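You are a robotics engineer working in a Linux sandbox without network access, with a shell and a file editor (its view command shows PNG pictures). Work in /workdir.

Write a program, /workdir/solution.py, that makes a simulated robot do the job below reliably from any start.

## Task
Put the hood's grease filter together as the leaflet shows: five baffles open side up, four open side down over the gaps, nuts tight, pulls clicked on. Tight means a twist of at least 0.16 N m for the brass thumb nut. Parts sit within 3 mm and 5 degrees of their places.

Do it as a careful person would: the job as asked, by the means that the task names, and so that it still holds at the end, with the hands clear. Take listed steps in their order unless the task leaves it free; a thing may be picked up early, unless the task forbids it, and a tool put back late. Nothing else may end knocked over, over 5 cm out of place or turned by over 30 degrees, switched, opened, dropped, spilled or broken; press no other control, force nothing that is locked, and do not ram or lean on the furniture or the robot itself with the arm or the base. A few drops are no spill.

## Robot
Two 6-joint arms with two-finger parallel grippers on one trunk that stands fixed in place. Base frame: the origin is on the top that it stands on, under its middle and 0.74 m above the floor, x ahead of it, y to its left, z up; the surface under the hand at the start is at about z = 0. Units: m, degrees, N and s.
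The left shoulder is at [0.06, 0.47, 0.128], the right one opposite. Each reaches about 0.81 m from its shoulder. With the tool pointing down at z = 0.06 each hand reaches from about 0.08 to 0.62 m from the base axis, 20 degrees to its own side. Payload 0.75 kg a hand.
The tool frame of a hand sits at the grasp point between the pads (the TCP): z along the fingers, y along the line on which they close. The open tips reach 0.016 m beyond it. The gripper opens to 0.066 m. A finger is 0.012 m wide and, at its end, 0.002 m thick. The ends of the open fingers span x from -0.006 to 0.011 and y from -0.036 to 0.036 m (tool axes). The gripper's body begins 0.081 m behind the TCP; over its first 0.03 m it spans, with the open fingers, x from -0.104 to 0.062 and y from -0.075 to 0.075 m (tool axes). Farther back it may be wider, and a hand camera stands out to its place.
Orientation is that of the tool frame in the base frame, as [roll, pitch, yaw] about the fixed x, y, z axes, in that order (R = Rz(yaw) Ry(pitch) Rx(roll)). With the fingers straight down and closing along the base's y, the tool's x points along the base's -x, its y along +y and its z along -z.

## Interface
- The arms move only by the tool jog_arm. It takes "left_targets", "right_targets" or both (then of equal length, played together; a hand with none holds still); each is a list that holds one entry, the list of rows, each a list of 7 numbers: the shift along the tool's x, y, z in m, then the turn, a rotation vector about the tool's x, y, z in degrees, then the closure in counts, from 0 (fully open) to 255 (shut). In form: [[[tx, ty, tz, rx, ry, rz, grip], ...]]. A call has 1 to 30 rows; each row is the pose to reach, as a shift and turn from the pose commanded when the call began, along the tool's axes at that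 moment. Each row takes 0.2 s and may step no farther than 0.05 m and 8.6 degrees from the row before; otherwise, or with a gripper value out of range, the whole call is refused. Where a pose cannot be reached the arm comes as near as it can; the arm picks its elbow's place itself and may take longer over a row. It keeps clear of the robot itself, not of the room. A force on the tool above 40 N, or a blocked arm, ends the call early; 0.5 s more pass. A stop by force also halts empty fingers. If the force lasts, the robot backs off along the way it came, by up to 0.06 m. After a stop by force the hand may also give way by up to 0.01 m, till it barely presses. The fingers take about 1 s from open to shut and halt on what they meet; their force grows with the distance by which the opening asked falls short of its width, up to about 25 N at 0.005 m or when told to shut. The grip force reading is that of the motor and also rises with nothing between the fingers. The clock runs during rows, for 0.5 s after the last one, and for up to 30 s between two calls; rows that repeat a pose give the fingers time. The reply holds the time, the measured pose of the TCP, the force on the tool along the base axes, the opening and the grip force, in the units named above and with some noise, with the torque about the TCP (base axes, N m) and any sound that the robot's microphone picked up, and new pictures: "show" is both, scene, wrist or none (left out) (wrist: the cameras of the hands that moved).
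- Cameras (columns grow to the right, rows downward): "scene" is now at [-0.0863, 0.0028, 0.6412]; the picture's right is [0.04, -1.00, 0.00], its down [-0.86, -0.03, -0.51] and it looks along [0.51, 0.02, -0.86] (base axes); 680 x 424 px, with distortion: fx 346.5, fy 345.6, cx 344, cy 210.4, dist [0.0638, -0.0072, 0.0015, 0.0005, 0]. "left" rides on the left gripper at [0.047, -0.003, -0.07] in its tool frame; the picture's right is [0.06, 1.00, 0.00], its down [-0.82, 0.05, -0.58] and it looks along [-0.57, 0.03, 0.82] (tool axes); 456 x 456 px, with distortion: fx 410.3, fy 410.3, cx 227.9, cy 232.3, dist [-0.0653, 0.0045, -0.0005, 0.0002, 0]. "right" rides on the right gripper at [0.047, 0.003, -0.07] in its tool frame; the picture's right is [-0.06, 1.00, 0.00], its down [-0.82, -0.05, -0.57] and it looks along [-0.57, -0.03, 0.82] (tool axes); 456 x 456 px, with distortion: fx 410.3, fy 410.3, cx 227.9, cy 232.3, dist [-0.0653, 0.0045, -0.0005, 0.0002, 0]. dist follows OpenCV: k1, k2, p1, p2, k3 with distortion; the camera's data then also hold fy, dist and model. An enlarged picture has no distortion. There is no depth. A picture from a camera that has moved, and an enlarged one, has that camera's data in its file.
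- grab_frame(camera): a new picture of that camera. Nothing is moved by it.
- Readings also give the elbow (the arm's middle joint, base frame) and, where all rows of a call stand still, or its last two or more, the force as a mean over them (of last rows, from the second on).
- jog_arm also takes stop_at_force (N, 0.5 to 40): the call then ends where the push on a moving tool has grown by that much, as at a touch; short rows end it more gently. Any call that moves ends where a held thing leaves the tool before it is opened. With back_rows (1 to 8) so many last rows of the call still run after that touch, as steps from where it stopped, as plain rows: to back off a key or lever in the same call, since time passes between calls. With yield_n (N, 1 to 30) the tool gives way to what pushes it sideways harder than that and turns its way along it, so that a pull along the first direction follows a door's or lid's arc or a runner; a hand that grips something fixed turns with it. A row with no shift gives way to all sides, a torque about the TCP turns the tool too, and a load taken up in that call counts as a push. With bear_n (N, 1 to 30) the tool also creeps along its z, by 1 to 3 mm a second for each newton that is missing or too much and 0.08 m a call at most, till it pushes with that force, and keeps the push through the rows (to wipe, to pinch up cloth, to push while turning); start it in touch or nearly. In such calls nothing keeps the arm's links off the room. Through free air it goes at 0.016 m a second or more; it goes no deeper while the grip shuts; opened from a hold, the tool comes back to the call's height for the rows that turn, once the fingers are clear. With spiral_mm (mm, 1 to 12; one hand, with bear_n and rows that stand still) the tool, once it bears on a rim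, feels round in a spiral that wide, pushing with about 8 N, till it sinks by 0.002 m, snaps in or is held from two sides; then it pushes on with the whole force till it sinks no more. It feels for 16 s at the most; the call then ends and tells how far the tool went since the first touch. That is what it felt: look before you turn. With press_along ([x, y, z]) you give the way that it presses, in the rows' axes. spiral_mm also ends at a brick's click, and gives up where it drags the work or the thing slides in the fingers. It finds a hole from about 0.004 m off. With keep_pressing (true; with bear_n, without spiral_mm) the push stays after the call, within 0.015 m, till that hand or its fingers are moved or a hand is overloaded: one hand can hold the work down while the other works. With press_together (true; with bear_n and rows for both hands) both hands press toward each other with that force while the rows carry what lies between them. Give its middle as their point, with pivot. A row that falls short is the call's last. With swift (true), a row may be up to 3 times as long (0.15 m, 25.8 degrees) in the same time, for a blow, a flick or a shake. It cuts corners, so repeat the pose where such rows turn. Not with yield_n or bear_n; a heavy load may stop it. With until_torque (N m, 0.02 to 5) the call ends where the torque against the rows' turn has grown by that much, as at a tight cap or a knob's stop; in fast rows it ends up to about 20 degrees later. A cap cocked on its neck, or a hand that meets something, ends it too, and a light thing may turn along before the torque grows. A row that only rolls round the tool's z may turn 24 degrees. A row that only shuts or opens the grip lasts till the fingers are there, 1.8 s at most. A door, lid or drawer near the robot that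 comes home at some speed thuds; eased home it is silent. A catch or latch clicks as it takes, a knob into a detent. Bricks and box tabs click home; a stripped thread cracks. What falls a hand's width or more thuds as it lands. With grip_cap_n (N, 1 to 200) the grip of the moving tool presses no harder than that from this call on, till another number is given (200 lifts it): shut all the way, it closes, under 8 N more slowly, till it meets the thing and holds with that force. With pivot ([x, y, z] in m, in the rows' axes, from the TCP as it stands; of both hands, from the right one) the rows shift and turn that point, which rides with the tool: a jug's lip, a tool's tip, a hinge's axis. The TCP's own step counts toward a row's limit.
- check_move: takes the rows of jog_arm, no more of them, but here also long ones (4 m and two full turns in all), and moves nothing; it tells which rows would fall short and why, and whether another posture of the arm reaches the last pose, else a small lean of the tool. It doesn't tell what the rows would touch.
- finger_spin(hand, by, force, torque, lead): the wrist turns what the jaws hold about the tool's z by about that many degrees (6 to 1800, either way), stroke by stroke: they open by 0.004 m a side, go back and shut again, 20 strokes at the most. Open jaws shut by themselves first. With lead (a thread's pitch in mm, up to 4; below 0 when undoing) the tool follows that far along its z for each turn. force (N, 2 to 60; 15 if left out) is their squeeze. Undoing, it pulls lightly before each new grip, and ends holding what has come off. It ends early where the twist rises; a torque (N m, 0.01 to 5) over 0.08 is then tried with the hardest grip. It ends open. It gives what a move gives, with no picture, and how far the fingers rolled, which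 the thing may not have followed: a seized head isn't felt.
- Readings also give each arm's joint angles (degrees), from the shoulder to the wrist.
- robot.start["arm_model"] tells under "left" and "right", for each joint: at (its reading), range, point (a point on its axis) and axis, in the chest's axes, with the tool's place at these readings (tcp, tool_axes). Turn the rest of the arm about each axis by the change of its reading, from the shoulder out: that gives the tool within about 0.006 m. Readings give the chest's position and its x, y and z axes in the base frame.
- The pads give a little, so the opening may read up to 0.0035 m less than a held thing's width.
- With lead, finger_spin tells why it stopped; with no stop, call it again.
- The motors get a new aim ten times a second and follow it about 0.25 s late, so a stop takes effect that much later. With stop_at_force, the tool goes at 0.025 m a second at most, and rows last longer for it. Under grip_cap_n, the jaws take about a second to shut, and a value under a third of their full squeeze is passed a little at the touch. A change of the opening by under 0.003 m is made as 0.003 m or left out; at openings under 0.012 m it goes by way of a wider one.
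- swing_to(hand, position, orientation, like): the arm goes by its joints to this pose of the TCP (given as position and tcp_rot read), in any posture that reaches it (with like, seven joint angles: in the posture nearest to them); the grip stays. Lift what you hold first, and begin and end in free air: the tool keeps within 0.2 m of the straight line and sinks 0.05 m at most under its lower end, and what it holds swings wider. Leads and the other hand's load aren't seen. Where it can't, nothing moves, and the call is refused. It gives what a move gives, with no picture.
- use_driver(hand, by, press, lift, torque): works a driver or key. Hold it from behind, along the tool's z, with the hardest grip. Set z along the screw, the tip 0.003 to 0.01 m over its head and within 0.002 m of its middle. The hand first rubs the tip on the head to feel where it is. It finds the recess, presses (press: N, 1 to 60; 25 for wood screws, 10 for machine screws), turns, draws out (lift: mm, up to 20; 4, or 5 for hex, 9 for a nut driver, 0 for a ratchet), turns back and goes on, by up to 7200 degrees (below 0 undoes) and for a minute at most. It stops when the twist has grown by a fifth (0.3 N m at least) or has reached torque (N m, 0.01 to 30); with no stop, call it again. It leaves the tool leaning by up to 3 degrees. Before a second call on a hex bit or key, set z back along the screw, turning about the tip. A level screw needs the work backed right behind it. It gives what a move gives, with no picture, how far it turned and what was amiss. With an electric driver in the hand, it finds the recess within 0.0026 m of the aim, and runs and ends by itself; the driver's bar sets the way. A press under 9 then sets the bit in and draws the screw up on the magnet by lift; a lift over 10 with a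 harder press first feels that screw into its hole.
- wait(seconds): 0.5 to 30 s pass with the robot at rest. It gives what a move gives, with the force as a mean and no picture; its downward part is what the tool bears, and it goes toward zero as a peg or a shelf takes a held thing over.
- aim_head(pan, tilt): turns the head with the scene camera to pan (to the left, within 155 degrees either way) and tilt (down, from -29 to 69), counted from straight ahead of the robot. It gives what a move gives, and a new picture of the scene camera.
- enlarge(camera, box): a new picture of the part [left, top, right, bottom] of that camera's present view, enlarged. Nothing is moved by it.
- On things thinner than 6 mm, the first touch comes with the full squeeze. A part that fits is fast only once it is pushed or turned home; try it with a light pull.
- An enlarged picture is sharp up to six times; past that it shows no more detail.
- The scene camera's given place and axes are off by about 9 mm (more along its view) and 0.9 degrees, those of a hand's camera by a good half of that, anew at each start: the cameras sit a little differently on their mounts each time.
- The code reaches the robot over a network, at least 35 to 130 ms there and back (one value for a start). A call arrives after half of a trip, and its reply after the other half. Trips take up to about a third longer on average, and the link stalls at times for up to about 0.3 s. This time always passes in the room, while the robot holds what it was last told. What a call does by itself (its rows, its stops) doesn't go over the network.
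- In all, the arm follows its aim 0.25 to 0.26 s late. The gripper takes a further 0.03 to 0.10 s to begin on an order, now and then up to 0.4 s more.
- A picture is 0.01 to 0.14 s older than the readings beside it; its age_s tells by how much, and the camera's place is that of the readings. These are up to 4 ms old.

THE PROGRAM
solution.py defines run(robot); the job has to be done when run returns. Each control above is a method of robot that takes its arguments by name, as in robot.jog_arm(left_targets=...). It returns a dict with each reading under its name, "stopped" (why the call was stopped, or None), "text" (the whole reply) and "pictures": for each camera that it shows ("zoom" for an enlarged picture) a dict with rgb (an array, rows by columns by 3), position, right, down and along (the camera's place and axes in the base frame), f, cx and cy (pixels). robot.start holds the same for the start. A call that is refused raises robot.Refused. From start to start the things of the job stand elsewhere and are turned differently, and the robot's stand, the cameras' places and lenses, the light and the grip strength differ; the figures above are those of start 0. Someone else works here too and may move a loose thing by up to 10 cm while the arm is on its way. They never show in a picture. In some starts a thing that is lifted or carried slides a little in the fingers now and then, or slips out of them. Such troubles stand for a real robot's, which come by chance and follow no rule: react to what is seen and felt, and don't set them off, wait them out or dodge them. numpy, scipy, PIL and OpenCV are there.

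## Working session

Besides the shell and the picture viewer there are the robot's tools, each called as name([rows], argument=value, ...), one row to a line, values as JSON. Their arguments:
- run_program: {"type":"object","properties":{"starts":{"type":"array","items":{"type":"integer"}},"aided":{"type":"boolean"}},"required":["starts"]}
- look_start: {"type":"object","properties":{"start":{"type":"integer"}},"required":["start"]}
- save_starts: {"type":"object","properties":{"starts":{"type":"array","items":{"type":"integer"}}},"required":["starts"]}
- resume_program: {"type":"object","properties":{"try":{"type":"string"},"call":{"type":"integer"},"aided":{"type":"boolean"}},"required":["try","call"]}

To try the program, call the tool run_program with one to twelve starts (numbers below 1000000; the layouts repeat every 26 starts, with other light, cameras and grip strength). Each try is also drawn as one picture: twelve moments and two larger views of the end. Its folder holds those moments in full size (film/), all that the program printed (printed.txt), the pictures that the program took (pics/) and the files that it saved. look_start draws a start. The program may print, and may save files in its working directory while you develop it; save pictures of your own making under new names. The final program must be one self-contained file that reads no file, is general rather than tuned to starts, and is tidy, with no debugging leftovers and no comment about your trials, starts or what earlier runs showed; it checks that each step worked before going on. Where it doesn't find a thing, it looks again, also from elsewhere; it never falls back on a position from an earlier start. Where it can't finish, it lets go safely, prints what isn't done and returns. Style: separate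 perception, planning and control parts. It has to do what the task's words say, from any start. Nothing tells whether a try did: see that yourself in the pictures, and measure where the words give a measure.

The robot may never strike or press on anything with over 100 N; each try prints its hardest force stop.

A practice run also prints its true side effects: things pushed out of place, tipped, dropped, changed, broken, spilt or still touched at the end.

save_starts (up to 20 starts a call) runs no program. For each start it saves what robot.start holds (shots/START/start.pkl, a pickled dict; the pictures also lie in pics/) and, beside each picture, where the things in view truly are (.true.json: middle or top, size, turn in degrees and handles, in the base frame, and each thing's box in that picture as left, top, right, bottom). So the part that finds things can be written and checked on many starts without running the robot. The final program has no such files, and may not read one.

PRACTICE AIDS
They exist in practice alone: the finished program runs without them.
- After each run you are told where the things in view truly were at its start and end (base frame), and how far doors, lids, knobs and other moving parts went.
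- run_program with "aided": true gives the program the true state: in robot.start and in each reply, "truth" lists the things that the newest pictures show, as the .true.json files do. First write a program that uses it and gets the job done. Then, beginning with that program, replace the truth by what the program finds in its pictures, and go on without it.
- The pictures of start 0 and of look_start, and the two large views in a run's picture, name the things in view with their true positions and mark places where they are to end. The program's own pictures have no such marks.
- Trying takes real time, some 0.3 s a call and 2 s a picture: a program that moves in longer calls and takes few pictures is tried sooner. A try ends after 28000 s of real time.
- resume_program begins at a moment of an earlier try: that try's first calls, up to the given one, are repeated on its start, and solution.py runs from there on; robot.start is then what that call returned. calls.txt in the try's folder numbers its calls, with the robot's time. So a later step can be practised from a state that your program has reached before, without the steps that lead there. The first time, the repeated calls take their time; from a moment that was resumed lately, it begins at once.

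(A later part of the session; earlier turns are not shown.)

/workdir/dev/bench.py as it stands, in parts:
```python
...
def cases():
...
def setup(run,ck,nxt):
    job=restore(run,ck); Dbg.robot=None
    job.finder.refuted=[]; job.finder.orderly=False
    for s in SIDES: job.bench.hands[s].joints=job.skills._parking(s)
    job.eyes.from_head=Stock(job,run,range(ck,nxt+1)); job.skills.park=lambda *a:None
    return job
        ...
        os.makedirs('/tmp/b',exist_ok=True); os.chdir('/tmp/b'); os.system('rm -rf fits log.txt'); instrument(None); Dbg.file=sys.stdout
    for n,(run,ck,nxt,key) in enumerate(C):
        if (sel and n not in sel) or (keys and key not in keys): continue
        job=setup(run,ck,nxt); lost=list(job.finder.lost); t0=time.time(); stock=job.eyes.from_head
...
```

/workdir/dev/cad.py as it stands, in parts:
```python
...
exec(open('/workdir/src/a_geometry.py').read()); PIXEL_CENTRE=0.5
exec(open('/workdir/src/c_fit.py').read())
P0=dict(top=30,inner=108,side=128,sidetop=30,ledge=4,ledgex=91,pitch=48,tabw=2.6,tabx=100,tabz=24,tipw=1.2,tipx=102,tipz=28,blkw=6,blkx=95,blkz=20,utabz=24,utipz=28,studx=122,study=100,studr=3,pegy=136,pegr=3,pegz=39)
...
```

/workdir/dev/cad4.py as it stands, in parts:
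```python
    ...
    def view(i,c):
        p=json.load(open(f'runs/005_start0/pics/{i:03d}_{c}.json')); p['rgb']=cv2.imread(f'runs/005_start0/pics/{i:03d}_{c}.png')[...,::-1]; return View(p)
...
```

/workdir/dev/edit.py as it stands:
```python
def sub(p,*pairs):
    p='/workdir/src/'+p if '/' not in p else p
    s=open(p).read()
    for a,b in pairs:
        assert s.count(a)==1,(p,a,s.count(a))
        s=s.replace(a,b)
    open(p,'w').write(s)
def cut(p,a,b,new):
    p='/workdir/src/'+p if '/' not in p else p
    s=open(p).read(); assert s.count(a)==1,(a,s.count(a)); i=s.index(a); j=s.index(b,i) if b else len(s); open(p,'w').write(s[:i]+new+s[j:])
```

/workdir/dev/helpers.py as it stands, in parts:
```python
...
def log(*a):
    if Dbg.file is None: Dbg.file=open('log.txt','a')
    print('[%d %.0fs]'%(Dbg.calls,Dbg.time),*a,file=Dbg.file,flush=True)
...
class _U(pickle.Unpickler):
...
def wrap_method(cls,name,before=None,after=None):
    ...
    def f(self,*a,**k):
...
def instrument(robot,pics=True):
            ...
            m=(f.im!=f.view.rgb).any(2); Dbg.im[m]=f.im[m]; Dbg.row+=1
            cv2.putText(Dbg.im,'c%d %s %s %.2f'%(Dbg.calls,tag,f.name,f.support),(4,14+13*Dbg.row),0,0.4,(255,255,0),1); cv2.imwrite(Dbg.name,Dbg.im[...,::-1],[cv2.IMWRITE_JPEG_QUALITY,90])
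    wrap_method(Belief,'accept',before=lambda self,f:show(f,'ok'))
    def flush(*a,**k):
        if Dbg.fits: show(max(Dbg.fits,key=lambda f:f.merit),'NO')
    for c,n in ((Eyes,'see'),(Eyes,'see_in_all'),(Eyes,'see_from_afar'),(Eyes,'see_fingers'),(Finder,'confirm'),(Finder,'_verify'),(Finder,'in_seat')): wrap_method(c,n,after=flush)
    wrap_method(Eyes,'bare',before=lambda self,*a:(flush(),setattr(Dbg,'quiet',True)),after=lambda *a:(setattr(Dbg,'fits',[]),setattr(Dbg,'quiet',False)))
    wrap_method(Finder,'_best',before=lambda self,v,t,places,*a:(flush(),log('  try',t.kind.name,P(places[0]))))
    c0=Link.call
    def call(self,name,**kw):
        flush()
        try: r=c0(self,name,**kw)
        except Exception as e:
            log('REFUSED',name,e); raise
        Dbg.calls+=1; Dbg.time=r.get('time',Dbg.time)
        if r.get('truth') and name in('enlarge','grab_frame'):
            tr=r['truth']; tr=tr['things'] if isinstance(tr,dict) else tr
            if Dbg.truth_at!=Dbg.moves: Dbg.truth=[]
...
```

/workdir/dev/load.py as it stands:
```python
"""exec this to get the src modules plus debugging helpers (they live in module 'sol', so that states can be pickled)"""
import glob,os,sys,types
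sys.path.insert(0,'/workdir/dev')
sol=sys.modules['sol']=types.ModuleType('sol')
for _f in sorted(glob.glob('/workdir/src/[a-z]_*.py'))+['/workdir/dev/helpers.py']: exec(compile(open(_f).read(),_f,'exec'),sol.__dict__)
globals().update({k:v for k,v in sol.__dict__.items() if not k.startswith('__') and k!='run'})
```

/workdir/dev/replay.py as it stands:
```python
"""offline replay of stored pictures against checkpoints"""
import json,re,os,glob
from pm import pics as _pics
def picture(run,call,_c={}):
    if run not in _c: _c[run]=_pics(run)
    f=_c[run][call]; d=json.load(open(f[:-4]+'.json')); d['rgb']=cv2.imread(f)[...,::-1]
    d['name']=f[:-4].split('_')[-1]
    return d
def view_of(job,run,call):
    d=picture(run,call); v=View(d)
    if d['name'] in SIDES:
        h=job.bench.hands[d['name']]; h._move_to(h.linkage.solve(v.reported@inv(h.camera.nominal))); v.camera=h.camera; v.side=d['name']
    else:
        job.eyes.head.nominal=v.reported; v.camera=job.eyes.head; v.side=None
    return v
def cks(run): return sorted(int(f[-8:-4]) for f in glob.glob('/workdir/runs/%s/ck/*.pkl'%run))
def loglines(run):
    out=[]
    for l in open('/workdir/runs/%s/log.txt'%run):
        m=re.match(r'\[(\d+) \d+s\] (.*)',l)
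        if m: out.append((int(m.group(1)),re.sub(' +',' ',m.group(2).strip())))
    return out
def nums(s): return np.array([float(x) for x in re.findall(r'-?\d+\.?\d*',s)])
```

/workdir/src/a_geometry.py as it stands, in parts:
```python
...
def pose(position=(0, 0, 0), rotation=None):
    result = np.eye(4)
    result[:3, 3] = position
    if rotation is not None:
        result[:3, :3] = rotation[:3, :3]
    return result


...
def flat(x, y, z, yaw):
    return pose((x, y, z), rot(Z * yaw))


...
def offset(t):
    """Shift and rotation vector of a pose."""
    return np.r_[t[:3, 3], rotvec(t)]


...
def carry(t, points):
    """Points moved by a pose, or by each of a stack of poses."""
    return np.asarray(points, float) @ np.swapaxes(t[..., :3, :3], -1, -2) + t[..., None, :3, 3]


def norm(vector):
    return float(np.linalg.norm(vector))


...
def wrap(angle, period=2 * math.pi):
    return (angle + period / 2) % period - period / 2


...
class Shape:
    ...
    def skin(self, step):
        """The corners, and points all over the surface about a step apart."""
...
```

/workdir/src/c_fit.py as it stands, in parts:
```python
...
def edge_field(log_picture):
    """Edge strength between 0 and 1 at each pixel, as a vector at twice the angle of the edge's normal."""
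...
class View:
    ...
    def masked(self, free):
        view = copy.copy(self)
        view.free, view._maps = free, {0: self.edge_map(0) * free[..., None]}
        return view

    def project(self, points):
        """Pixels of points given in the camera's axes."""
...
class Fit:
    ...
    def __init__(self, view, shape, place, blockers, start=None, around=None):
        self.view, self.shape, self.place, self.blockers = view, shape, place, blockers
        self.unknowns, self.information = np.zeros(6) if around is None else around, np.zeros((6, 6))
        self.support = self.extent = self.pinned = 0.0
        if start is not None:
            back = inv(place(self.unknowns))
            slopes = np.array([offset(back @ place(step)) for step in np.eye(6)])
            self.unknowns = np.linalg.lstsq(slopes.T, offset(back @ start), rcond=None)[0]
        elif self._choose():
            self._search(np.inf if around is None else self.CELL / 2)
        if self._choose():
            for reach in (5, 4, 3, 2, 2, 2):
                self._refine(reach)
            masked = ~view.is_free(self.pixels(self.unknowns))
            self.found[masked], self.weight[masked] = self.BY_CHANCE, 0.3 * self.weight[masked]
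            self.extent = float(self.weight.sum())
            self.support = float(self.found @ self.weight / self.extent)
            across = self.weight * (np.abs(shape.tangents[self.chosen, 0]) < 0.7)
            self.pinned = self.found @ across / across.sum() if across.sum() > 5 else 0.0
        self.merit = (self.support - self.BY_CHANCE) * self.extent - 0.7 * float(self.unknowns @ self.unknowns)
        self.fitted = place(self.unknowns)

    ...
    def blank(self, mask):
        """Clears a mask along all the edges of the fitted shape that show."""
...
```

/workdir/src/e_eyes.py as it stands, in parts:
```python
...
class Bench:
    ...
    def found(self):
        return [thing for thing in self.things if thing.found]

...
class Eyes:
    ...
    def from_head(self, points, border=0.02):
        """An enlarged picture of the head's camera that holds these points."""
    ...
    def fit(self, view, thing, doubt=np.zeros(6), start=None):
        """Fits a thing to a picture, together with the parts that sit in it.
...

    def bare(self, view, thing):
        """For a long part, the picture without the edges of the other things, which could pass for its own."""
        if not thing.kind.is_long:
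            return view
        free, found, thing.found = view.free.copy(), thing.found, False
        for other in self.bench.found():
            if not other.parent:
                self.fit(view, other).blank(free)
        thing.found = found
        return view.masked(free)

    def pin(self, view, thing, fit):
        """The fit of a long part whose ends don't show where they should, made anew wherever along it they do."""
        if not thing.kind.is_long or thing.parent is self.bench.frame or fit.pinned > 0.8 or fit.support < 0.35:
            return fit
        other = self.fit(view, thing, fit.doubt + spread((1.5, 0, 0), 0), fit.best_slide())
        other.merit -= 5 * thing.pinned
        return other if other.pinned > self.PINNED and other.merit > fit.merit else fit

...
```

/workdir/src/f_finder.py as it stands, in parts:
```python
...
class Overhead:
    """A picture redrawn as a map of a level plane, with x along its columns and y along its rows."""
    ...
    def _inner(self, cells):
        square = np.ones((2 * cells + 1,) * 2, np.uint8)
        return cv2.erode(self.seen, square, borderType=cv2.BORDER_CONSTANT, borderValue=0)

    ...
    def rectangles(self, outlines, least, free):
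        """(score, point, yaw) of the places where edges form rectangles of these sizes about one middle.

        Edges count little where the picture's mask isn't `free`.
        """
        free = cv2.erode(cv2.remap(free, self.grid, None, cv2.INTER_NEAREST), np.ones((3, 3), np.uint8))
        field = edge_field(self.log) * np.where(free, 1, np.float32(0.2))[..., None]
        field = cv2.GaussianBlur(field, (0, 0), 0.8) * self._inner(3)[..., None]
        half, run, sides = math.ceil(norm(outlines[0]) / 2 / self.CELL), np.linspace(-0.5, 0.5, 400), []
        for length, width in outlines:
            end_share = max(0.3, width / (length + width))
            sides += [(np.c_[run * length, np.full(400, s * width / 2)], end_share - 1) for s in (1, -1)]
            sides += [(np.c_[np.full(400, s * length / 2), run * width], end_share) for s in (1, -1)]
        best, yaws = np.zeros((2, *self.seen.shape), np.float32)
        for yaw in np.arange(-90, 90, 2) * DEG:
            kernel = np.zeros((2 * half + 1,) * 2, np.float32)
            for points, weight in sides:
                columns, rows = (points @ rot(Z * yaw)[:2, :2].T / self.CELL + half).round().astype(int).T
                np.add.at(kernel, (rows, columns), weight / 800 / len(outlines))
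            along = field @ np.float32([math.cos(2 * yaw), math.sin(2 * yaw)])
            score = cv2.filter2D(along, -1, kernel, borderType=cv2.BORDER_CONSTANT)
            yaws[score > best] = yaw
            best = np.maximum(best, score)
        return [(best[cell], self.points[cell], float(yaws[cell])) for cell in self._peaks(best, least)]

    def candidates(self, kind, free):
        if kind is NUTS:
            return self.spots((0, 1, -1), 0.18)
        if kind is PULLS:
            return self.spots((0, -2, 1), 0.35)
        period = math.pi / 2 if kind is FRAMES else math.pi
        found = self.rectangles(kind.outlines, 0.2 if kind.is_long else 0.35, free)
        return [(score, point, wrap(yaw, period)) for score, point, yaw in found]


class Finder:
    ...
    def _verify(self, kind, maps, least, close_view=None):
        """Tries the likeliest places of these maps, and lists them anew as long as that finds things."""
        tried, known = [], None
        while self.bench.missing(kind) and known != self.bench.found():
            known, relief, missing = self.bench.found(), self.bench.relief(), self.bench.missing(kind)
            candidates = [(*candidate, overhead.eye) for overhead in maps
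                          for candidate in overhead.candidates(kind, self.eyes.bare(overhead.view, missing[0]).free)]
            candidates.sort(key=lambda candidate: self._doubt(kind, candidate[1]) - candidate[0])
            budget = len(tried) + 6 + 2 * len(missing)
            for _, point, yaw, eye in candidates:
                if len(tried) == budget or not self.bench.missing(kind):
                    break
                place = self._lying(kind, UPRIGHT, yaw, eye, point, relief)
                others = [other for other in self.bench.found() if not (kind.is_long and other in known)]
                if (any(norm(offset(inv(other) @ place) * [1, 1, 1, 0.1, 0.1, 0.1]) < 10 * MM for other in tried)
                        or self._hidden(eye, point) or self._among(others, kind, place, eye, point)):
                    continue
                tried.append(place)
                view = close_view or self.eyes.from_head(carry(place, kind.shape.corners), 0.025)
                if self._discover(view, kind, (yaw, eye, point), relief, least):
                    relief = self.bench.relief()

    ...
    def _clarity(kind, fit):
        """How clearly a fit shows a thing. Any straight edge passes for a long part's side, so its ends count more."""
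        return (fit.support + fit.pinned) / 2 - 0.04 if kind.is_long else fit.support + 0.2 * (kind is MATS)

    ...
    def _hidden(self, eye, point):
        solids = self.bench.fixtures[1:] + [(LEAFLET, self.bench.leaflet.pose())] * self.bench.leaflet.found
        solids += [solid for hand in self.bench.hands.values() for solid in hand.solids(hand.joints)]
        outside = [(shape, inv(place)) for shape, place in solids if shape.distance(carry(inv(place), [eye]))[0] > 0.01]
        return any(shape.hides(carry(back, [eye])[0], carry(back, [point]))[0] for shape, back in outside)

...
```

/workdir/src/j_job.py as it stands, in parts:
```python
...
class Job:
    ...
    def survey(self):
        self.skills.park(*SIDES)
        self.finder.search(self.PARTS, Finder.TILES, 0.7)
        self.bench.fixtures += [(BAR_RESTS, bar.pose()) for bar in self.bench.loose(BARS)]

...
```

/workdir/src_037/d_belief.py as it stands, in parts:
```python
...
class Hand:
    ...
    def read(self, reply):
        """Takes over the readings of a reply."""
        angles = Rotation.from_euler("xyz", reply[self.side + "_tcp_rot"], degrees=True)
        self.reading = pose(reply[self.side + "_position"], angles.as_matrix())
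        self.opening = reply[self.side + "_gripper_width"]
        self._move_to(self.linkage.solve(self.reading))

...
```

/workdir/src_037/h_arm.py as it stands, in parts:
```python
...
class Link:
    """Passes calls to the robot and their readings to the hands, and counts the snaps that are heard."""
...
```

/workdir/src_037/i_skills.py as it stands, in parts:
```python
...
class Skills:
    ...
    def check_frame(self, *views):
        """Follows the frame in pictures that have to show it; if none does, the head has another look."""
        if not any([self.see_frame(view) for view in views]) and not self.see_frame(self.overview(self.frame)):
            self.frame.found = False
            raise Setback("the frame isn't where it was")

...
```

View /workdir/a.png

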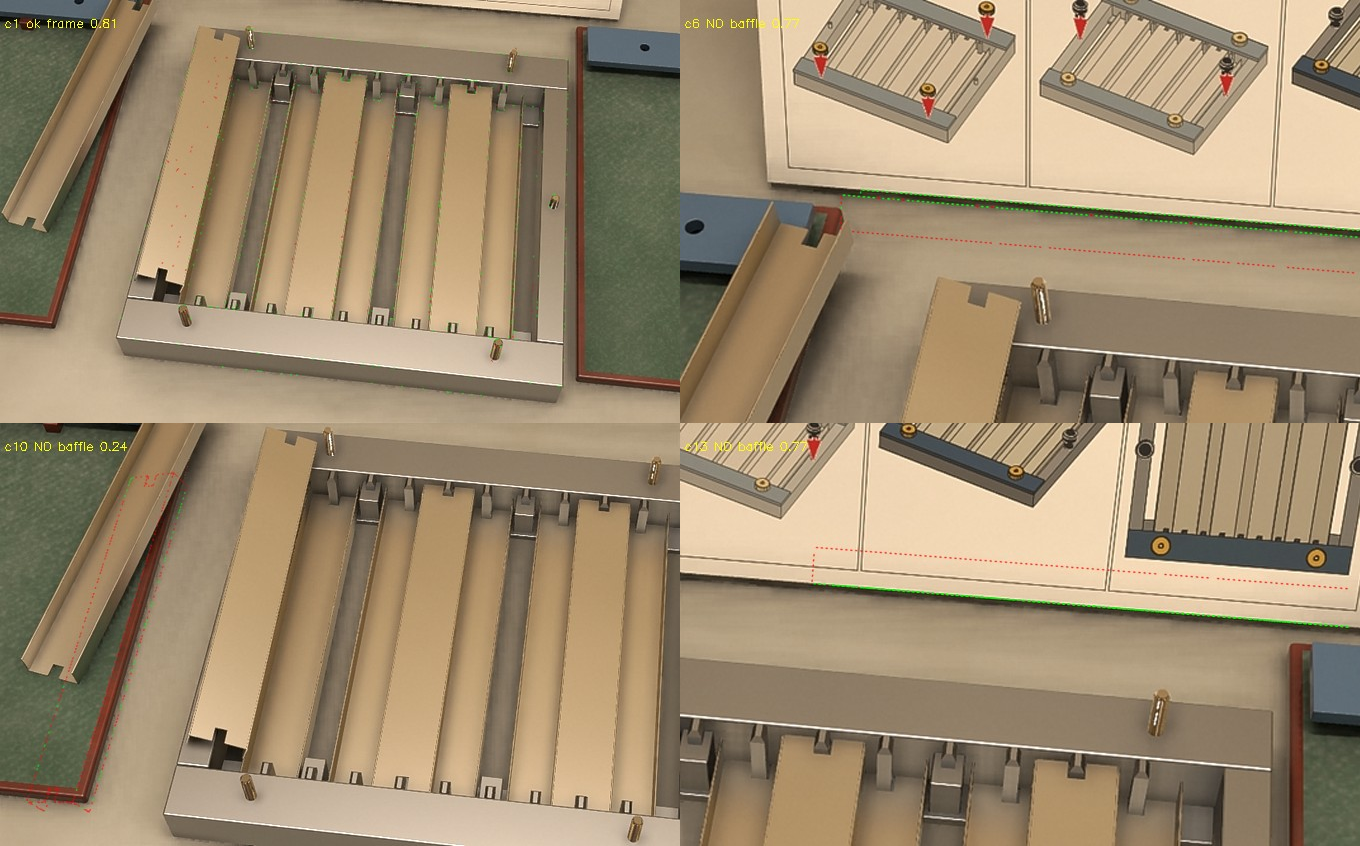

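```bash
cd /workdir/dev; cat > /tmp/x.py <<'EOF'
from edit import *
cut('e_eyes.py','    def bare(','    def pin(','''    def bare(self, view, thing):
        """For a long part, the picture without the leaflet and the other things' edges, which could pass for its own."""
        if not thing.kind.is_long:
            return view
        free, found, thing.found = view.free.copy(), thing.found, False
        for other in self.bench.found():
            if other.kind is LEAFLETS:
                points = carry(inv(view.camera.pose()) @ other.pose(), LEAFLET.skin(0.02) * 1.04 - 0.012 * X)
                if (ahead := points[:, 2] > 0.02).any():
                    cv2.fillConvexPoly(free, cv2.convexHull(view.project(points[ahead]).astype(np.int32)), 0)
            elif not other.parent:
                self.fit(view, other).blank(free)
        thing.found = found
        return view.masked(free)

''')
sub('/workdir/dev/helpers.py',
("    c0=Link.call\n","    wrap_method(Overhead,'candidates',after=lambda self,r,dt,k,*a:r and log('  cands',k.name,*['%.2f(%.0f %.0f %.0f)'%(s,*p[:2]*1000,y/DEG) for s,p,y in sorted(r,key=lambda c:-c[0])[:9]]))\n    c0=Link.call\n"))
EOF
PYTHONPATH=. python3 /tmp/x.py; python3 bench.py 40 21 -v 2>&1 | cut -c1-220 | grep -v "misfit" | awk '/NO H/{print substr($0,1,60);next}{print}' | tail -90
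```

```text
[1 0s]     ok H frame 0.73 ext 278 u 0.7 [-0.   0.  -0.  -0.   0.  -0.1] of 0.73/98 0.73/99 (#0)
[2 0s]   try baffle (354 29 17.0 yaw -0.1 tilt 179.9)
[2 0s]     NO H baffle 0.50/p0.27 ext 50 u 2.8 [ -0.1 -11.1 
[3 0s]   cands baffle 0.42(352 72 0) 0.42(369 72 0) 0.39(324 72 0) 0.35(391 72 0) 0.35(310 72 0) 0.34(406 72 0) 0.33(324 117 0) 0.33(360 -188 0) 0.33(408 114 -2)
[4 0s]   try baffle (338 70 33.0 yaw 0.0 tilt 1.2)
[5 0s]     NO H baffle 0.35/p0.11 ext 71 u 3.0 [  6.7  -8.9 
[5 0s]   try baffle (355 70 32.0 yaw 0.0 tilt 1.0)
[6 0s]     NO H baffle 0.40/p0.21 ext 67 u 3.2 [ -1.7  -7.9 
[6 0s]   try baffle (310 70 34.0 yaw 0.0 tilt 1.5)
[7 0s]     NO H baffle 0.30/p0.04 ext 82 u 2.4 [27.7 -1.4 -1
[7 0s]   try baffle (376 70 33.0 yaw 0.0 tilt 1.1)
[8 0s]     NO H baffle 0.35/p0.34 ext 84 u 2.9 [-16.2   8.1 
[8 0s]   try baffle (297 70 34.0 yaw 0.0 tilt 1.6)
[9 0s]     NO H baffle 0.29/p0.12 ext 94 u 1.9 [19.6 -1.5 -1
[9 0s]   try baffle (391 70 33.0 yaw 0.0 tilt 1.2)
[10 0s]     NO H baffle 0.27/p0.13 ext 95 u 1.5 [-12.2  -1.7
[10 0s]   try baffle (315 115 26.0 yaw 0.0 tilt 7.7)
[10 0s]     NO H baffle 0.66/p0.67 ext 76 u 3.0 [  4.2  -0. 
[10 0s]   try baffle (377 115 25.0 yaw -0.1 tilt 2.9)
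[11 0s]     NO H baffle 0.60/p0.63 ext 73 u 1.8 [-1.3 -3.5  
[11 0s]   try baffle (348 -182 30.0 yaw 0.0 tilt 0.0)
[11 0s]     NO H baffle 0.41/p0.39 ext 64 u 2.0 [ -1.1 -11.9
[11 0s]   cands baffle 0.38(354 94 -2) 0.36(474 286 90) 0.33(324 94 -2) 0.33(460 286 90) 0.32(211 -45 90) 0.32(211 78 90) 0.31(306 -158 0) 0.30(324 46 0) 0.30(211 48 90)
[12 0s]   try baffle (328 89 42.0 yaw -2.0 tilt 1.3)
[12 0s]     NO H baffle 0.70/p0.51 ext 66 u 2.1 [ 3.9 12.1  
[12 0s]   try baffle (352 102 44.0 yaw -0.9 tilt 0.1)
[13 0s]     NO H baffle 0.71/p0.54 ext 66 u 1.4 [-1.  -1.4 -
[13 0s]   try baffle (455 277 25.0 yaw 90.0 tilt 0.0)
[13 0s]     NO H baffle 0.72/p0.58 ext 87 u 2.8 [  0.7  15.4
[13 0s]   try baffle (470 291 30.0 yaw 89.7 tilt 0.4)
[14 0s]     NO H baffle 0.75/p0.63 ext 83 u 1.9 [  0.1   0.1
[14 0s]   try baffle (299 89 43.0 yaw -2.0 tilt 1.6)
[14 0s]     NO H baffle 0.68/p0.51 ext 61 u 2.2 [ 7.  13.   
[14 0s]   try baffle (352 102 44.0 yaw -0.8 tilt 0.1)
[15 0s]     NO H baffle 0.75/p0.63 ext 56 u 1.4 [ 1.7 -1.8 -
[15 0s]   try baffle (442 277 25.0 yaw 90.0 tilt 0.0)
[15 0s]     NO H baffle 0.96/p0.00 ext 63 u 3.9 [ -0.6  25.2
[15 0s]   try baffle (468 295 25.0 yaw 89.0 tilt 0.0)
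[16 0s]     NO H baffle 0.66/p0.74 ext 69 u 0.6 [-1.1  1.7  
[16 0s]   try baffle (205 -44 16.0 yaw 90.0 tilt 0.0)
[17 0s]     NO H baffle 0.42/p0.00 ext 81 u 0.5 [-0.5 -0.2  
[17 0s]   try baffle (205 77 16.0 yaw 90.0 tilt 0.0)
[18 0s]     NO H baffle 0.31/p0.00 ext 25 u 2.5 [-29.3  10.1
[18 0s]   try baffle (298 -154 16.0 yaw 0.0 tilt 0.0)
[19 0s]     NO H baffle 0.62/p0.42 ext 67 u 2.0 [  0.4   4.8
[19 0s]   try baffle (303 44 36.0 yaw 0.0 tilt 8.2)
[19 0s]     NO H baffle 0.32/p0.03 ext 90 u 2.8 [19.3 17.8  
21 037_start137 345 baffle views 19 26s MISSING
[1 0s]     ok H frame 0.81 ext 290 u 0.3 [ 0.  -0.1 -0.   0.  -0.   0. ] of 0.81/126 0.81/125 (#0)
[2 0s]   try baffle (338 121 17.0 yaw -0.5 tilt 179.9)
[2 0s]     NO H baffle 0.30/p0.23 ext 55 u 3.5 [  0.2 -13.4 
[3 0s]   cands baffle 0.35(502 7 90) 0.33(540 -35 90) 0.32(417 252 -8) 0.32(307 249 0) 0.32(381 258 -8) 0.31(219 337 90) 0.31(415 214 -2) 0.31(336 33 0) 0.31(307 135 -2)
[4 0s]   try baffle (508 8 7.0 yaw 90.0 tilt 0.0)
[5 0s]     NO H baffle 0.71/p0.19 ext 84 u 4.1 [ 5.1 -9.9 14
[5 0s]   try baffle (545 -35 7.0 yaw 90.0 tilt 0.0)
[6 0s]     NO H baffle 0.77/p0.29 ext 83 u 2.1 [ 0.1  2.9 -7
[6 0s]   try baffle (400 244 34.0 yaw -8.0 tilt 11.0)
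[7 0s]     NO H baffle 0.53/p0.37 ext 78 u 2.3 [ 0.2 -8.8 -1
[7 0s]   try baffle (300 245 24.0 yaw 0.0 tilt 9.0)
[8 0s]     NO H baffle 0.24/p0.23 ext 67 u 2.1 [14.6 -6.1 -5
[8 0s]   try baffle (366 250 33.0 yaw -8.0 tilt 9.6)
[9 0s]     NO H baffle 0.48/p0.33 ext 96 u 1.8 [-1.4  5.3  1
[9 0s]   try baffle (217 336 16.0 yaw 90.0 tilt 0.0)
[10 0s]     NO H baffle 0.31/p0.35 ext 73 u 2.8 [  7.6   5.6
[10 0s]   try baffle (420 217 7.0 yaw -2.0 tilt 0.0)
[11 0s]     NO H baffle 0.20/p0.22 ext 89 u 0.7 [ 4.4 -4.4 -
[11 0s]   try baffle (324 32 30.0 yaw 0.0 tilt 3.0)
[11 0s]     NO H baffle 0.41/p0.22 ext 73 u 0.6 [-0.7 -3.9  
[11 0s]   cands baffle 0.35(210 339 90) 0.34(520 6 84) 0.34(474 433 90) 0.33(475 366 90) 0.32(414 225 0) 0.32(415 235 -4) 0.31(316 142 0) 0.31(472 333 88) 0.31(379 246 -10)
[12 0s]   try baffle (204 332 16.0 yaw 90.0 tilt 0.0)
[13 0s]     NO H baffle 0.25/p0.19 ext 48 u 2.1 [25.8  7.  -
[13 0s]   try baffle (508 6 16.0 yaw 84.0 tilt 0.0)
[14 0s]     NO H baffle 0.93/p0.00 ext 66 u 4.0 [  5.   23.4
[14 0s]   try baffle (455 419 25.0 yaw 90.0 tilt 0.0)
[15 0s]     NO H baffle 0.64/p0.58 ext 88 u 2.9 [ -0.4 -16. 
[15 0s]   try baffle (442 344 41.0 yaw 90.0 tilt 8.7)
[16 0s]     NO H baffle 0.60/p0.25 ext 103 u 3.6 [ 18.6  15.
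[16 0s]   try baffle (404 221 16.0 yaw 0.0 tilt 0.0)
[17 0s]     NO H baffle 0.36/p0.38 ext 60 u 3.8 [ 2.2 19.9  
[17 0s]   try baffle (405 231 16.0 yaw -4.0 tilt 0.0)
[18 0s]     NO H baffle 0.30/p0.26 ext 46 u 3.0 [-23.9   9.2
[18 0s]   try baffle (296 136 35.0 yaw 0.0 tilt 7.7)
[19 0s]     NO H baffle 0.44/p0.22 ext 69 u 2.5 [  0.2  -6.3
[19 0s]   try baffle (437 312 44.0 yaw 88.0 tilt 10.4)
[19 0s]     NO H baffle 0.57/p0.20 ext 104 u 3.8 [  5.4  22.
40 037_start141 452 baffle views 19 23s MISSING
```

```bash
cd /workdir/dev; python3 bench.py 21 -v > /tmp/o.txt 2>&1; python3 - <<'EOF'
import cv2,numpy as np,json
ims=[cv2.imread('/tmp/b/fits/%04dH.jpg'%k) for k in (1,10,15,14)]
cv2.imwrite('/workdir/a.png',np.vstack([np.hstack(ims[:2]),np.hstack(ims[2:])]))
for l in open('/workdir/runs/037_start137/truth.jsonl'):
    c,ts=json.loads(l)
    if 345<c<349: print(c,[t for t in ts if 'baffle' in t[0] or 'frame' in t[0]])
EOF
```

```text
(no output)
```

View /workdir/a.png

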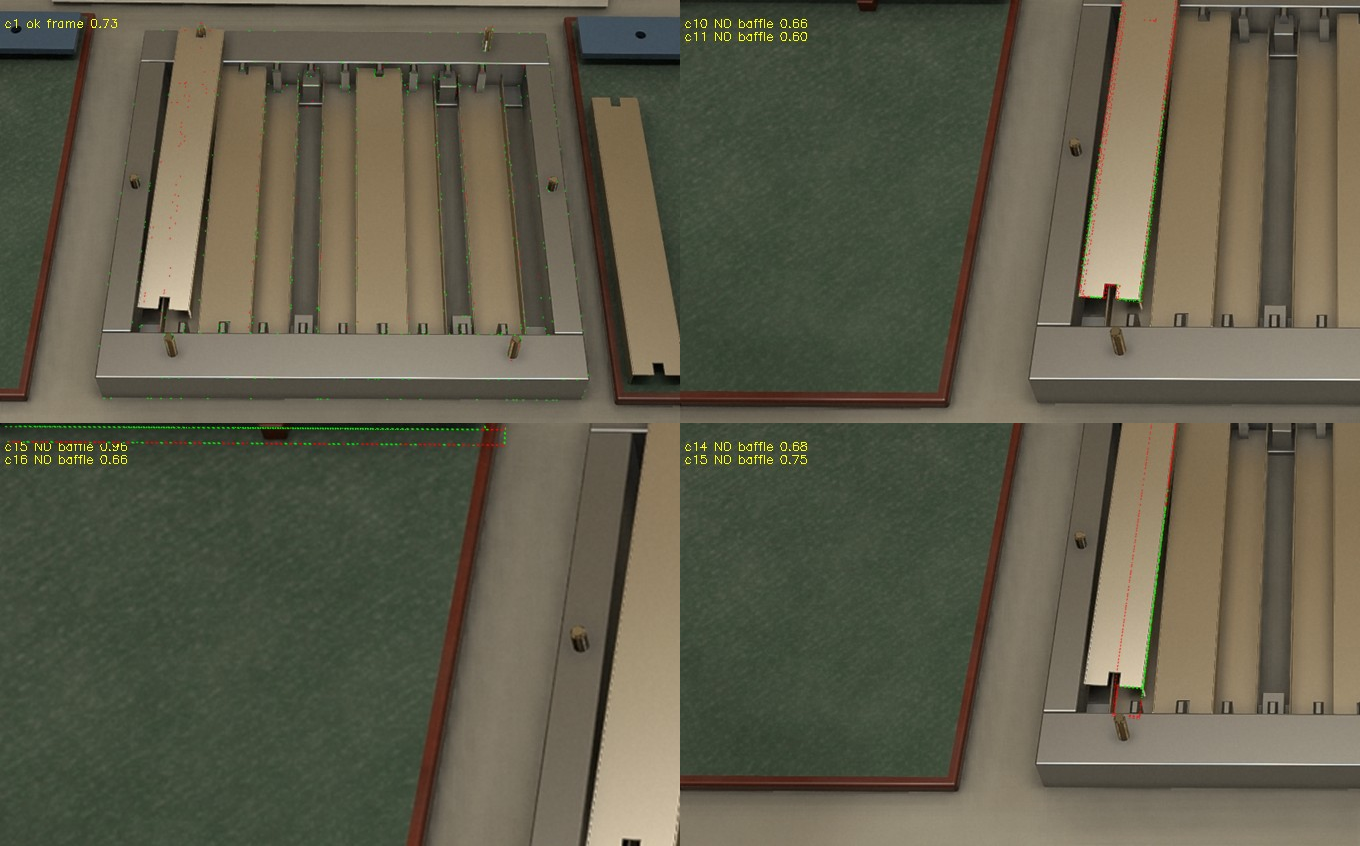

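```bash
cd /workdir/dev; cat > /tmp/c.py <<'EOF'
exec(open('/workdir/dev/bench.py').read().split("if __name__")[0])
C=cases()
TRUE={19:(359,-104,30),21:(377,113,33),30:(230,48,22),32:(350,-210,25),34:(290,64,32),35:(275,47,32),39:(390,264,24),40:(348,174,35),43:(278,87,32),45:(259,-138,23),0:(377,280,31)}
def rect(o,outlines,free,w,er,least=0.15):
    free=cv2.remap(free,o.grid,None,cv2.INTER_NEAREST)
    if er: free=cv2.erode(free,np.ones((3,3),np.uint8))
    return free
import types
for n,p in TRUE.items():
    run,ck,nxt,key=C[n]; job=setup(run,ck,nxt); job.skills.check_frame(); t=job.finder.lost[0]; p=np.array(p)*MM
    area=t.pose()[:3,3]*[1,1,0]+box((-0.22,0.22),(-0.24,0.24),(0,)); v=job.eyes.from_head(area,0.0)
    free=job.eyes.bare(v,t).free; out=[]
    for h in (20,36):
        o=Overhead(v,h*MM); top=p+7*MM*Z; q=o.eye+(top-o.eye)*(o.eye[2]-h*MM)/(o.eye[2]-top[2])
        for name,fr,outl in (('none',np.ones_like(free),[(210,32)]),('mask',free,[(210,32)]),('thin',cv2.dilate(free,np.ones((3,3),np.uint8)),[(210,32)]),('thinW',cv2.dilate(free,np.ones((3,3),np.uint8)),[(210,37)])):
            c=sorted(o.rectangles(np.array(outl)*MM,0.15,fr),key=lambda c:-c[0]); kept=[]; rank=None
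            for s,pt,y in c:
                pl=flat(*pt,y)
                if job.finder._hidden(o.eye,pt) or any(norm(offset(inv(k)@pl)*[.25,1,1,.1,.1,.1])<10*MM for k in kept): continue
                kept.append(pl); d=carry(inv(pl),[q])[0]
                if abs(d[0])<45*MM and abs(d[1])<12*MM: rank='%d(%.2f)'%(len(kept),s); break
            out.append('%s%d:%s'%(name,h,rank))
    print(n,'%.2fmm/px'%(750/v.focal[0]),*out,flush=True)
EOF
python3 /tmp/c.py
```

```text
19 1.27mm/px none20:17(0.55) mask20:2(0.36) thin20:4(0.41) thinW20:5(0.39) none36:22(0.51) mask36:1(0.36) thin36:3(0.43) thinW36:4(0.41)
21 0.85mm/px none20:3(0.68) mask20:6(0.33) thin20:6(0.38) thinW20:3(0.45) none36:6(0.67) mask36:4(0.33) thin36:5(0.37) thinW36:3(0.43)
30 1.16mm/px none20:5(0.61) mask20:1(0.52) thin20:1(0.54) thinW20:1(0.51) none36:6(0.60) mask36:1(0.51) thin36:1(0.52) thinW36:1(0.50)
32 1.11mm/px none20:4(0.69) mask20:1(0.42) thin20:1(0.51) thinW20:1(0.53) none36:11(0.69) mask36:2(0.41) thin36:1(0.50) thinW36:2(0.50)
34 1.01mm/px none20:4(0.64) mask20:1(0.60) thin20:1(0.61) thinW20:1(0.54) none36:6(0.64) mask36:1(0.60) thin36:1(0.61) thinW36:1(0.53)
35 1.04mm/px none20:4(0.61) mask20:1(0.41) thin20:1(0.46) thinW20:2(0.37) none36:6(0.62) mask36:1(0.43) thin36:1(0.47) thinW36:1(0.40)
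39 0.92mm/px none20:4(0.59) mask20:1(0.48) thin20:1(0.49) thinW20:1(0.51) none36:10(0.53) mask36:1(0.43) thin36:1(0.45) thinW36:1(0.46)
40 0.99mm/px none20:5(0.64) mask20:59(0.18) thin20:44(0.24) thinW20:39(0.25) none36:10(0.65) mask36:54(0.19) thin36:32(0.27) thinW36:22(0.29)
43 1.01mm/px none20:4(0.62) mask20:1(0.46) thin20:1(0.50) thinW20:1(0.47) none36:5(0.62) mask36:1(0.48) thin36:1(0.50) thinW36:1(0.48)
45 1.17mm/px none20:6(0.61) mask20:1(0.57) thin20:1(0.58) thinW20:1(0.55) none36:9(0.61) mask36:1(0.58) thin36:1(0.58) thinW36:1(0.54)
0 1.26mm/px none20:37(0.44) mask20:1(0.48) thin20:1(0.48) thinW20:1(0.44) none36:42(0.42) mask36:1(0.48) thin36:1(0.48) thinW36:2(0.43)
```

```bash
cd /workdir/dev; cat > /tmp/x.py <<'EOF'
from edit import *
sub('f_finder.py',
('''        free = cv2.erode(cv2.remap(free, self.grid, None, cv2.INTER_NEAREST), np.ones((3, 3), np.uint8))
        field = edge_field(self.log) * np.where(free, 1, np.float32(0.2))[..., None]
        field = cv2.GaussianBlur(field, (0, 0), 0.8) * self._inner(3)[..., None]
''','''        weights = np.maximum(cv2.remap(free, self.grid, None, cv2.INTER_NEAREST), np.float32(self.W)) * self._inner(3)
        field = cv2.GaussianBlur(edge_field(self.log) * weights[..., None], (0, 0), 0.8)
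'''))
EOF
PYTHONPATH=. python3 /tmp/x.py; sed -i "s/for h in (20,36):/for h in (28,):/; s/for name,fr,outl in .*/for name,fr,outl in [(w,free,[(210,wd)]) for wd in (32,35) for w in (0.2,0.4,0.55,0.7)]:\n            Overhead.W=name/; s/'%s%d:%s'%(name,h,rank)/'%s:%s'%(name,rank)/" /tmp/c.py; python3 /tmp/c.py
```

```text
19 1.27mm/px 0.2:6(0.43) 0.4:5(0.44) 0.55:7(0.46) 0.7:9(0.49) 0.2:18(0.35) 0.4:26(0.36) 0.55:10(0.44) 0.7:11(0.46)
21 0.85mm/px 0.2:6(0.42) 0.4:3(0.47) 0.55:3(0.52) 0.7:3(0.57) 0.2:3(0.46) 0.4:3(0.48) 0.55:2(0.52) 0.7:3(0.56)
30 1.16mm/px 0.2:1(0.55) 0.4:1(0.57) 0.55:1(0.58) 0.7:1(0.59) 0.2:1(0.53) 0.4:1(0.55) 0.55:1(0.56) 0.7:1(0.57)
32 1.11mm/px 0.2:1(0.53) 0.4:1(0.55) 0.55:1(0.58) 0.7:1(0.61) 0.2:1(0.54) 0.4:1(0.57) 0.55:1(0.59) 0.7:1(0.61)
34 1.01mm/px 0.2:1(0.61) 0.4:1(0.62) 0.55:1(0.62) 0.7:1(0.63) 0.2:1(0.57) 0.4:1(0.58) 0.55:1(0.58) 0.7:1(0.58)
35 1.04mm/px 0.2:1(0.49) 0.4:1(0.52) 0.55:1(0.54) 0.7:1(0.56) 0.2:2(0.43) 0.4:2(0.47) 0.55:2(0.49) 0.7:3(0.52)
39 0.92mm/px 0.2:1(0.48) 0.4:1(0.50) 0.55:1(0.52) 0.7:1(0.54) 0.2:1(0.49) 0.4:1(0.51) 0.55:1(0.53) 0.7:1(0.54)
40 0.99mm/px 0.2:23(0.30) 0.4:19(0.35) 0.55:11(0.41) 0.7:12(0.48) 0.2:20(0.32) 0.4:21(0.33) 0.55:21(0.38) 0.7:14(0.44)
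43 1.01mm/px 0.2:1(0.52) 0.4:1(0.55) 0.55:1(0.57) 0.7:1(0.58) 0.2:1(0.50) 0.4:1(0.52) 0.55:1(0.53) 0.7:1(0.55)
45 1.17mm/px 0.2:1(0.59) 0.4:1(0.60) 0.55:1(0.60) 0.7:1(0.61) 0.2:1(0.58) 0.4:1(0.59) 0.55:1(0.59) 0.7:1(0.59)
0 1.26mm/px 0.2:1(0.48) 0.4:2(0.47) 0.55:3(0.46) 0.7:14(0.43) 0.2:1(0.46) 0.4:2(0.45) 0.55:4(0.44) 0.7:14(0.41)
```

```bash
cd /workdir/dev; cat > /tmp/x.py <<'EOF'
from edit import *
sub('f_finder.py',
('np.float32(self.W)','np.float32(0.55)'),
('Edges count little where','Edges count less where'),
('''        found = self.rectangles(kind.outlines, 0.2 if kind.is_long else 0.35, free)
        return [(score, point, wrap(yaw, period)) for score, point, yaw in found]''',
'''        return [(score, point, wrap(yaw, period)) for score, point, yaw in self.rectangles(kind.outlines, 0.35, free)]'''),
('''            budget = len(tried) + 6 + 2 * len(missing)
''','''            budget = len(tried) + (12 if kind is BAFFLES else 6) + 2 * len(missing)
'''),
('''        tried, known = [], None
''','''        tried, known, scales = [], None, [0.25 if kind.is_long else 1, 1, 1, 0.1, 0.1, 0.1]
'''),
('* [1, 1, 1, 0.1, 0.1, 0.1]) < 10 * MM for other in tried','* scales) < 10 * MM for other in tried'),
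)
sub('c_fit.py',('0.3 * self.weight[masked]','0.2 * self.weight[masked]'))
sub('/workdir/dev/bench.py',
("    for n,(run,ck,nxt,key) in enumerate(C):\n","""    if '-s' in sys.argv:
        S=[]; wrap_method(Finder,'_best',after=lambda self,r,dt,v,t,*a:S.append((r[0].merit,'%s%s %.2f/%.2f e%.0f m%.0f l%.0f %s'%('E'*(t.kind is EDGEWISE),t.kind.name[-6:],r[0].support,r[0].pinned,r[0].extent,r[0].merit,r[1],P(v.camera.pose()@r[0].fitted)),self._clarity(t.kind,r[0]),t.kind)))
        def done(self,r,dt,*a):
            _,txt,c,k=max(S,key=lambda s:s[0]); S.clear()
            if (c>0.5 and not r) or (r and c<(0.8 if k.mass else 0.95)): print('    ','ok' if r else 'NO','%.2f'%c,txt)
        wrap_method(Finder,'_discover',before=lambda *a:S.clear(),after=done)
    for n,(run,ck,nxt,key) in enumerate(C):
"""))
EOF
PYTHONPATH=. python3 /tmp/x.py; (timeout 570 python3 bench.py survey -s > /tmp/s1.txt 2>&1 &) ; timeout 560 python3 bench.py 0 19 21 30 32 34 35 39 40 43 45 -s 2>&1 | cut -c1-200; cat /tmp/s1.txt | cut -c1-220
```

```text
0 035_start116 145 baffle views 19 44s E(379 281 27.9 yaw 3.4 tilt 3.7)
     NO 0.65 Ebaffle 0.75/0.63 e93 m26 l13 (449 -255 48.3 yaw 93.0 tilt 138.0)
19 037_start137 124 baffle views 25 67s MISSING
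     NO 0.71 baffle 0.77/0.74 e68 m24 l3 (370 111 30.5 yaw -2.5 tilt 168.6)
     NO 0.65 baffle 0.63/0.75 e72 m14 l4 (376 112 25.4 yaw -1.8 tilt 7.4)
     NO 0.61 Ebaffle 0.74/0.56 e82 m27 l14 (470 297 28.8 yaw 88.6 tilt 139.3)
     NO 0.71 Ebaffle 0.78/0.72 e57 m22 l6 (365 102 32.3 yaw -2.7 tilt 11.6)
21 037_start137 345 baffle views 25 77s MISSING
30 037_start139 173 baffle views 3 5s (231 50 21.6 yaw -25.6 tilt 14.3) err [ 1.  2. -0.] tilt 14/15 ok
     NO 0.53 baffle 0.66/0.48 e74 m18 l3 (337 -206 28.9 yaw -4.6 tilt 5.9)
32 037_start139 336 baffle views 5 10s (351 -208 25.7 yaw -0.7 tilt 173.3) err [1. 2. 1.] tilt 173/173 ok
     NO 0.80 baffle 0.88/0.79 e103 m51 l32 (289 65 26.3 yaw -5.5 tilt 9.6)
     NO 0.79 baffle 0.87/0.80 e109 m52 l42 (294 64 26.4 yaw -6.6 tilt 3.4)
34 037_start141 209 baffle views 7 16s (292 64 30.0 yaw -6.5 tilt 3.8) err [ 2. -0. -2.] tilt 4/4 ok
35 037_start141 277 baffle views 4 5s (276 47 32.7 yaw -7.1 tilt 4.2) err [ 1. -0.  1.] tilt 4/5 ok
39 037_start141 409 baffle views 4 7s (393 265 23.6 yaw -10.2 tilt 4.6) err [ 3.  1. -0.] tilt 5/5 ok
     NO 0.82 baffle 0.81/0.90 e42 m15 l10 (355 176 27.5 yaw -1.1 tilt 161.6)
40 037_start141 452 baffle views 25 66s MISSING
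     NO 0.75 baffle 0.83/0.74 e112 m50 l41 (277 88 26.3 yaw -4.7 tilt 7.7)
     NO 0.52 baffle 0.71/0.40 e101 m33 l16 (290 87 26.5 yaw -4.4 tilt 8.6)
43 037_start142 273 baffle views 10 22s (278 87 30.8 yaw -5.4 tilt 3.4) err [ 0.  0. -1.] tilt 3/4 ok
     ok 0.78 baffle 0.83/0.81 e85 m36 l7 (254 -140 28.3 yaw -10.6 tilt 152.8)
45 037_start155 191 baffle views 4 6s (254 -140 28.3 yaw -10.6 tilt 152.8) err [-5. -2.  5.] tilt 153/152 ok
     ok 0.76 baffle 0.74/0.87 e128 m45 l32 (330 -190 16.1 yaw -0.8 tilt 0.0)
     ok 0.78 baffle 0.81/0.83 e84 m36 l14 (334 507 15.9 yaw -0.7 tilt 180.0)
     NO 0.52 baffle 0.60/0.53 e51 m10 l4 (542 -39 9.5 yaw 89.3 tilt 1.0)
     ok 0.76 pull 0.76/0.82 e119 m42 l1 (393 -356 23.7 yaw 54.7 tilt 89.1)
46 035_start110 survey views 35 85s [] []
     NO 0.54 baffle 0.73/0.43 e105 m24 l18 (468 413 16.3 yaw 90.6 tilt 48.2)
     NO 0.59 baffle 0.72/0.55 e75 m19 l9 (466 360 18.7 yaw 90.8 tilt 131.8)
     NO 0.67 baffle 0.71/0.71 e111 m37 l15 (136 -194 6.8 yaw 68.8 tilt 0.0)
     NO 0.68 Ebaffle 0.77/0.67 e88 m31 l14 (476 358 25.3 yaw -89.6 tilt 41.6)
     NO 0.61 Ebaffle 0.71/0.58 e101 m29 l10 (136 -194 7.3 yaw 70.9 tilt 38.6)
47 035_start112 survey views 70 222s ['MISSING'] ['baffle']
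```

```bash
cd /workdir/dev; pkill -f bench.py; cat > /tmp/p.py <<'EOF'
exec(open('/workdir/dev/bench.py').read().split("if __name__")[0])
import cProfile,pstats
C=cases(); run,ck,nxt,key=C[46]; job=setup(run,ck,nxt)
cProfile.run('job.survey()','/tmp/prof'); pstats.Stats('/tmp/prof').sort_stats('cumtime').print_stats(32)
EOF
python3 /tmp/p.py | cut -c1-140 | tail -38; grep -n "thing baffle\|ok H baffle" ../runs/035_start112/log.txt | head -20 | cut -c1-150
```

```text
   Ordered by: cumulative time
   List reduced from 382 to 32 due to restriction <32>

   ncalls  tottime  percall  cumtime  percall filename:lineno(function)
        1    0.000    0.000   53.699   53.699 {built-in method builtins.exec}
        1    0.000    0.000   53.699   53.699 <string>:1(<module>)
        1    0.001    0.001   53.699   53.699 /workdir/src/j_job.py:95(survey)
        1    0.003    0.003   53.698   53.698 /workdir/src/f_finder.py:86(search)
        6    0.015    0.002   53.348    8.891 /workdir/src/f_finder.py:153(_verify)
       40    0.001    0.000   26.077    0.652 /workdir/src/f_finder.py:67(candidates)
       24    1.528    0.064   25.748    1.073 /workdir/src/f_finder.py:43(rectangles)
       27    0.003    0.000   23.244    0.861 /workdir/src/f_finder.py:175(_discover)
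     2160   23.162    0.011   23.162    0.011 {filter2D}
       27    0.003    0.000   18.405    0.682 /workdir/src/f_finder.py:277(_best)
      395    0.007    0.000   18.335    0.046 /workdir/src/e_eyes.py:149(fit)
      395    0.003    0.000   18.250    0.046 /workdir/src/d_belief.py:41(fit)
      395    0.027    0.000   17.466    0.044 /workdir/src/c_fit.py:91(__init__)
      222    0.445    0.002    8.822    0.040 /workdir/src/c_fit.py:200(_search)
     1665    2.155    0.001    8.020    0.005 /workdir/src/c_fit.py:209(scores)
      130    0.002    0.000    7.813    0.060 /workdir/src/e_eyes.py:180(pin)
       67    0.007    0.000    6.639    0.099 /workdir/src/e_eyes.py:165(bare)
     1835    0.352    0.000    6.210    0.003 /workdir/src/c_fit.py:124(_unhidden)
       52    0.597    0.011    5.888    0.113 /workdir/src/c_fit.py:146(best_slide)
     1638    0.423    0.000    5.616    0.003 /workdir/src/c_fit.py:223(_refine)
    33281    2.235    0.000    5.312    0.000 /workdir/src/a_geometry.py:217(hides)
    17479    4.626    0.000    4.626    0.000 {remap}
     1638    2.359    0.001    3.524    0.002 /workdir/src/c_fit.py:62(edge_profiles)
    67296    2.888    0.000    2.888    0.000 {method 'reduceat' of 'numpy.ufunc' objects}
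      738    0.107    0.000    2.887    0.004 /workdir/src/c_fit.py:133(_choose)
   189661    2.013    0.000    2.013    0.000 {method 'reduce' of 'numpy.ufunc' objects}
    15844    0.010    0.000    1.514    0.000 /workdir/src/c_fit.py:55(edge_map)
       59    0.075    0.001    1.403    0.024 /workdir/src/c_fit.py:5(edge_field)
     1860    0.089    0.000    1.385    0.001 /workdir/src/c_fit.py:185(_linearise)
    15153    0.218    0.000    1.243    0.000 /workdir/src/c_fit.py:181(pixels)
     6542    0.009    0.000    1.232    0.000 {method 'mean' of 'numpy.ndarray' objects}


36:[53 91s]     ok H baffle 0.73/p0.63 ext 123 u 2.7 [-8.  -2.6 -0.2 -7.6  0.5 -0.2] of 0.73/37 0.69/34 0.74/30 0.74/30 (#0)
40:[56 102s]     ok H baffle 0.89/p0.90 ext 94 u 0.8 [-0.   0.8 -0.2  0.   0.1 -0.4] of 0.49/14 0.52/17 0.89/47 (#2)
42:[57 102s]     ok H baffle 0.91/p0.89 ext 93 u 0.7 [ 0.7 -0.3 -0.1  0.   0.1 -0.4] of 0.61/29 0.59/27 0.91/49 (#2)
44:[58 102s]     ok H baffle 0.82/p0.90 ext 105 u 0.5 [-0.6  1.  -0.1  0.   0.  -0.4] of 0.49/14 0.52/18 0.82/46 (#2)
46:[60 105s]     ok H baffle 0.91/p0.91 ext 90 u 1.5 [10.5  1.4 -0.2 -0.   0.1 -0.5] of 0.59/25 0.59/26 0.91/46 (#2)
48:[61 105s]     ok H baffle 0.86/p0.89 ext 127 u 1.4 [10.6  0.   0.1 -0.  -0.  -1.6] of 0.86/60 0.56/16 0.53/14 (#0)
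50:[62 105s]     ok H baffle 0.94/p0.91 ext 92 u 0.9 [ 0.1  3.1 -0.   0.   0.1 -0.5] of 0.67/36 0.66/35 0.68/27 0.94/51 (#3)
52:[63 105s]     ok H baffle 0.92/p0.90 ext 91 u 0.6 [ 0.1  1.3 -0.1  0.   0.  -0.5] of 0.66/35 0.66/35 0.65/24 0.92/49 (#3)
54:[64 105s]     ok H baffle 0.83/p0.85 ext 127 u 1.2 [10.9 -1.  -0.   0.   0.   0.4] of 0.83/57 0.68/28 0.68/28 (#0)
73:[71 110s]   thing baffle (483 350 31.8 yaw 89.9 tilt 7.5)
74:[71 110s]   thing baffle (338 -297 16.1 yaw 0.4 tilt 180.0)
75:[71 110s]   thing baffle (338 -241 16.1 yaw 0.4 tilt 180.0)
76:[71 110s]   thing baffle (337 -129 16.1 yaw 0.4 tilt 180.0)
77:[71 110s]   thing baffle (332 344 16.1 yaw 0.4 tilt 180.0)
78:[71 110s]   thing baffle (333 286 16.0 yaw 0.4 tilt 0.0)
79:[71 110s]   thing baffle (331 518 16.0 yaw 0.4 tilt 180.0)
80:[71 110s]   thing baffle (332 460 16.1 yaw 0.5 tilt 180.0)
81:[71 110s]   thing baffle (332 402 16.0 yaw 0.4 tilt 0.0)
124:[99 157s]     ok H baffle 0.85/p0.88 ext 74 u 1.5 [-0.6  0.2 -0.2  0.1 -0.2 -0.1] of 0.85/33 0.85/34 (#0)
151:[109 168s]     ok H baffle 0.85/p0.00 ext 61 u 0.6 [-0.   0.1  0.   0.1  0.  -0. ] of 0.85/28 (#0)
```

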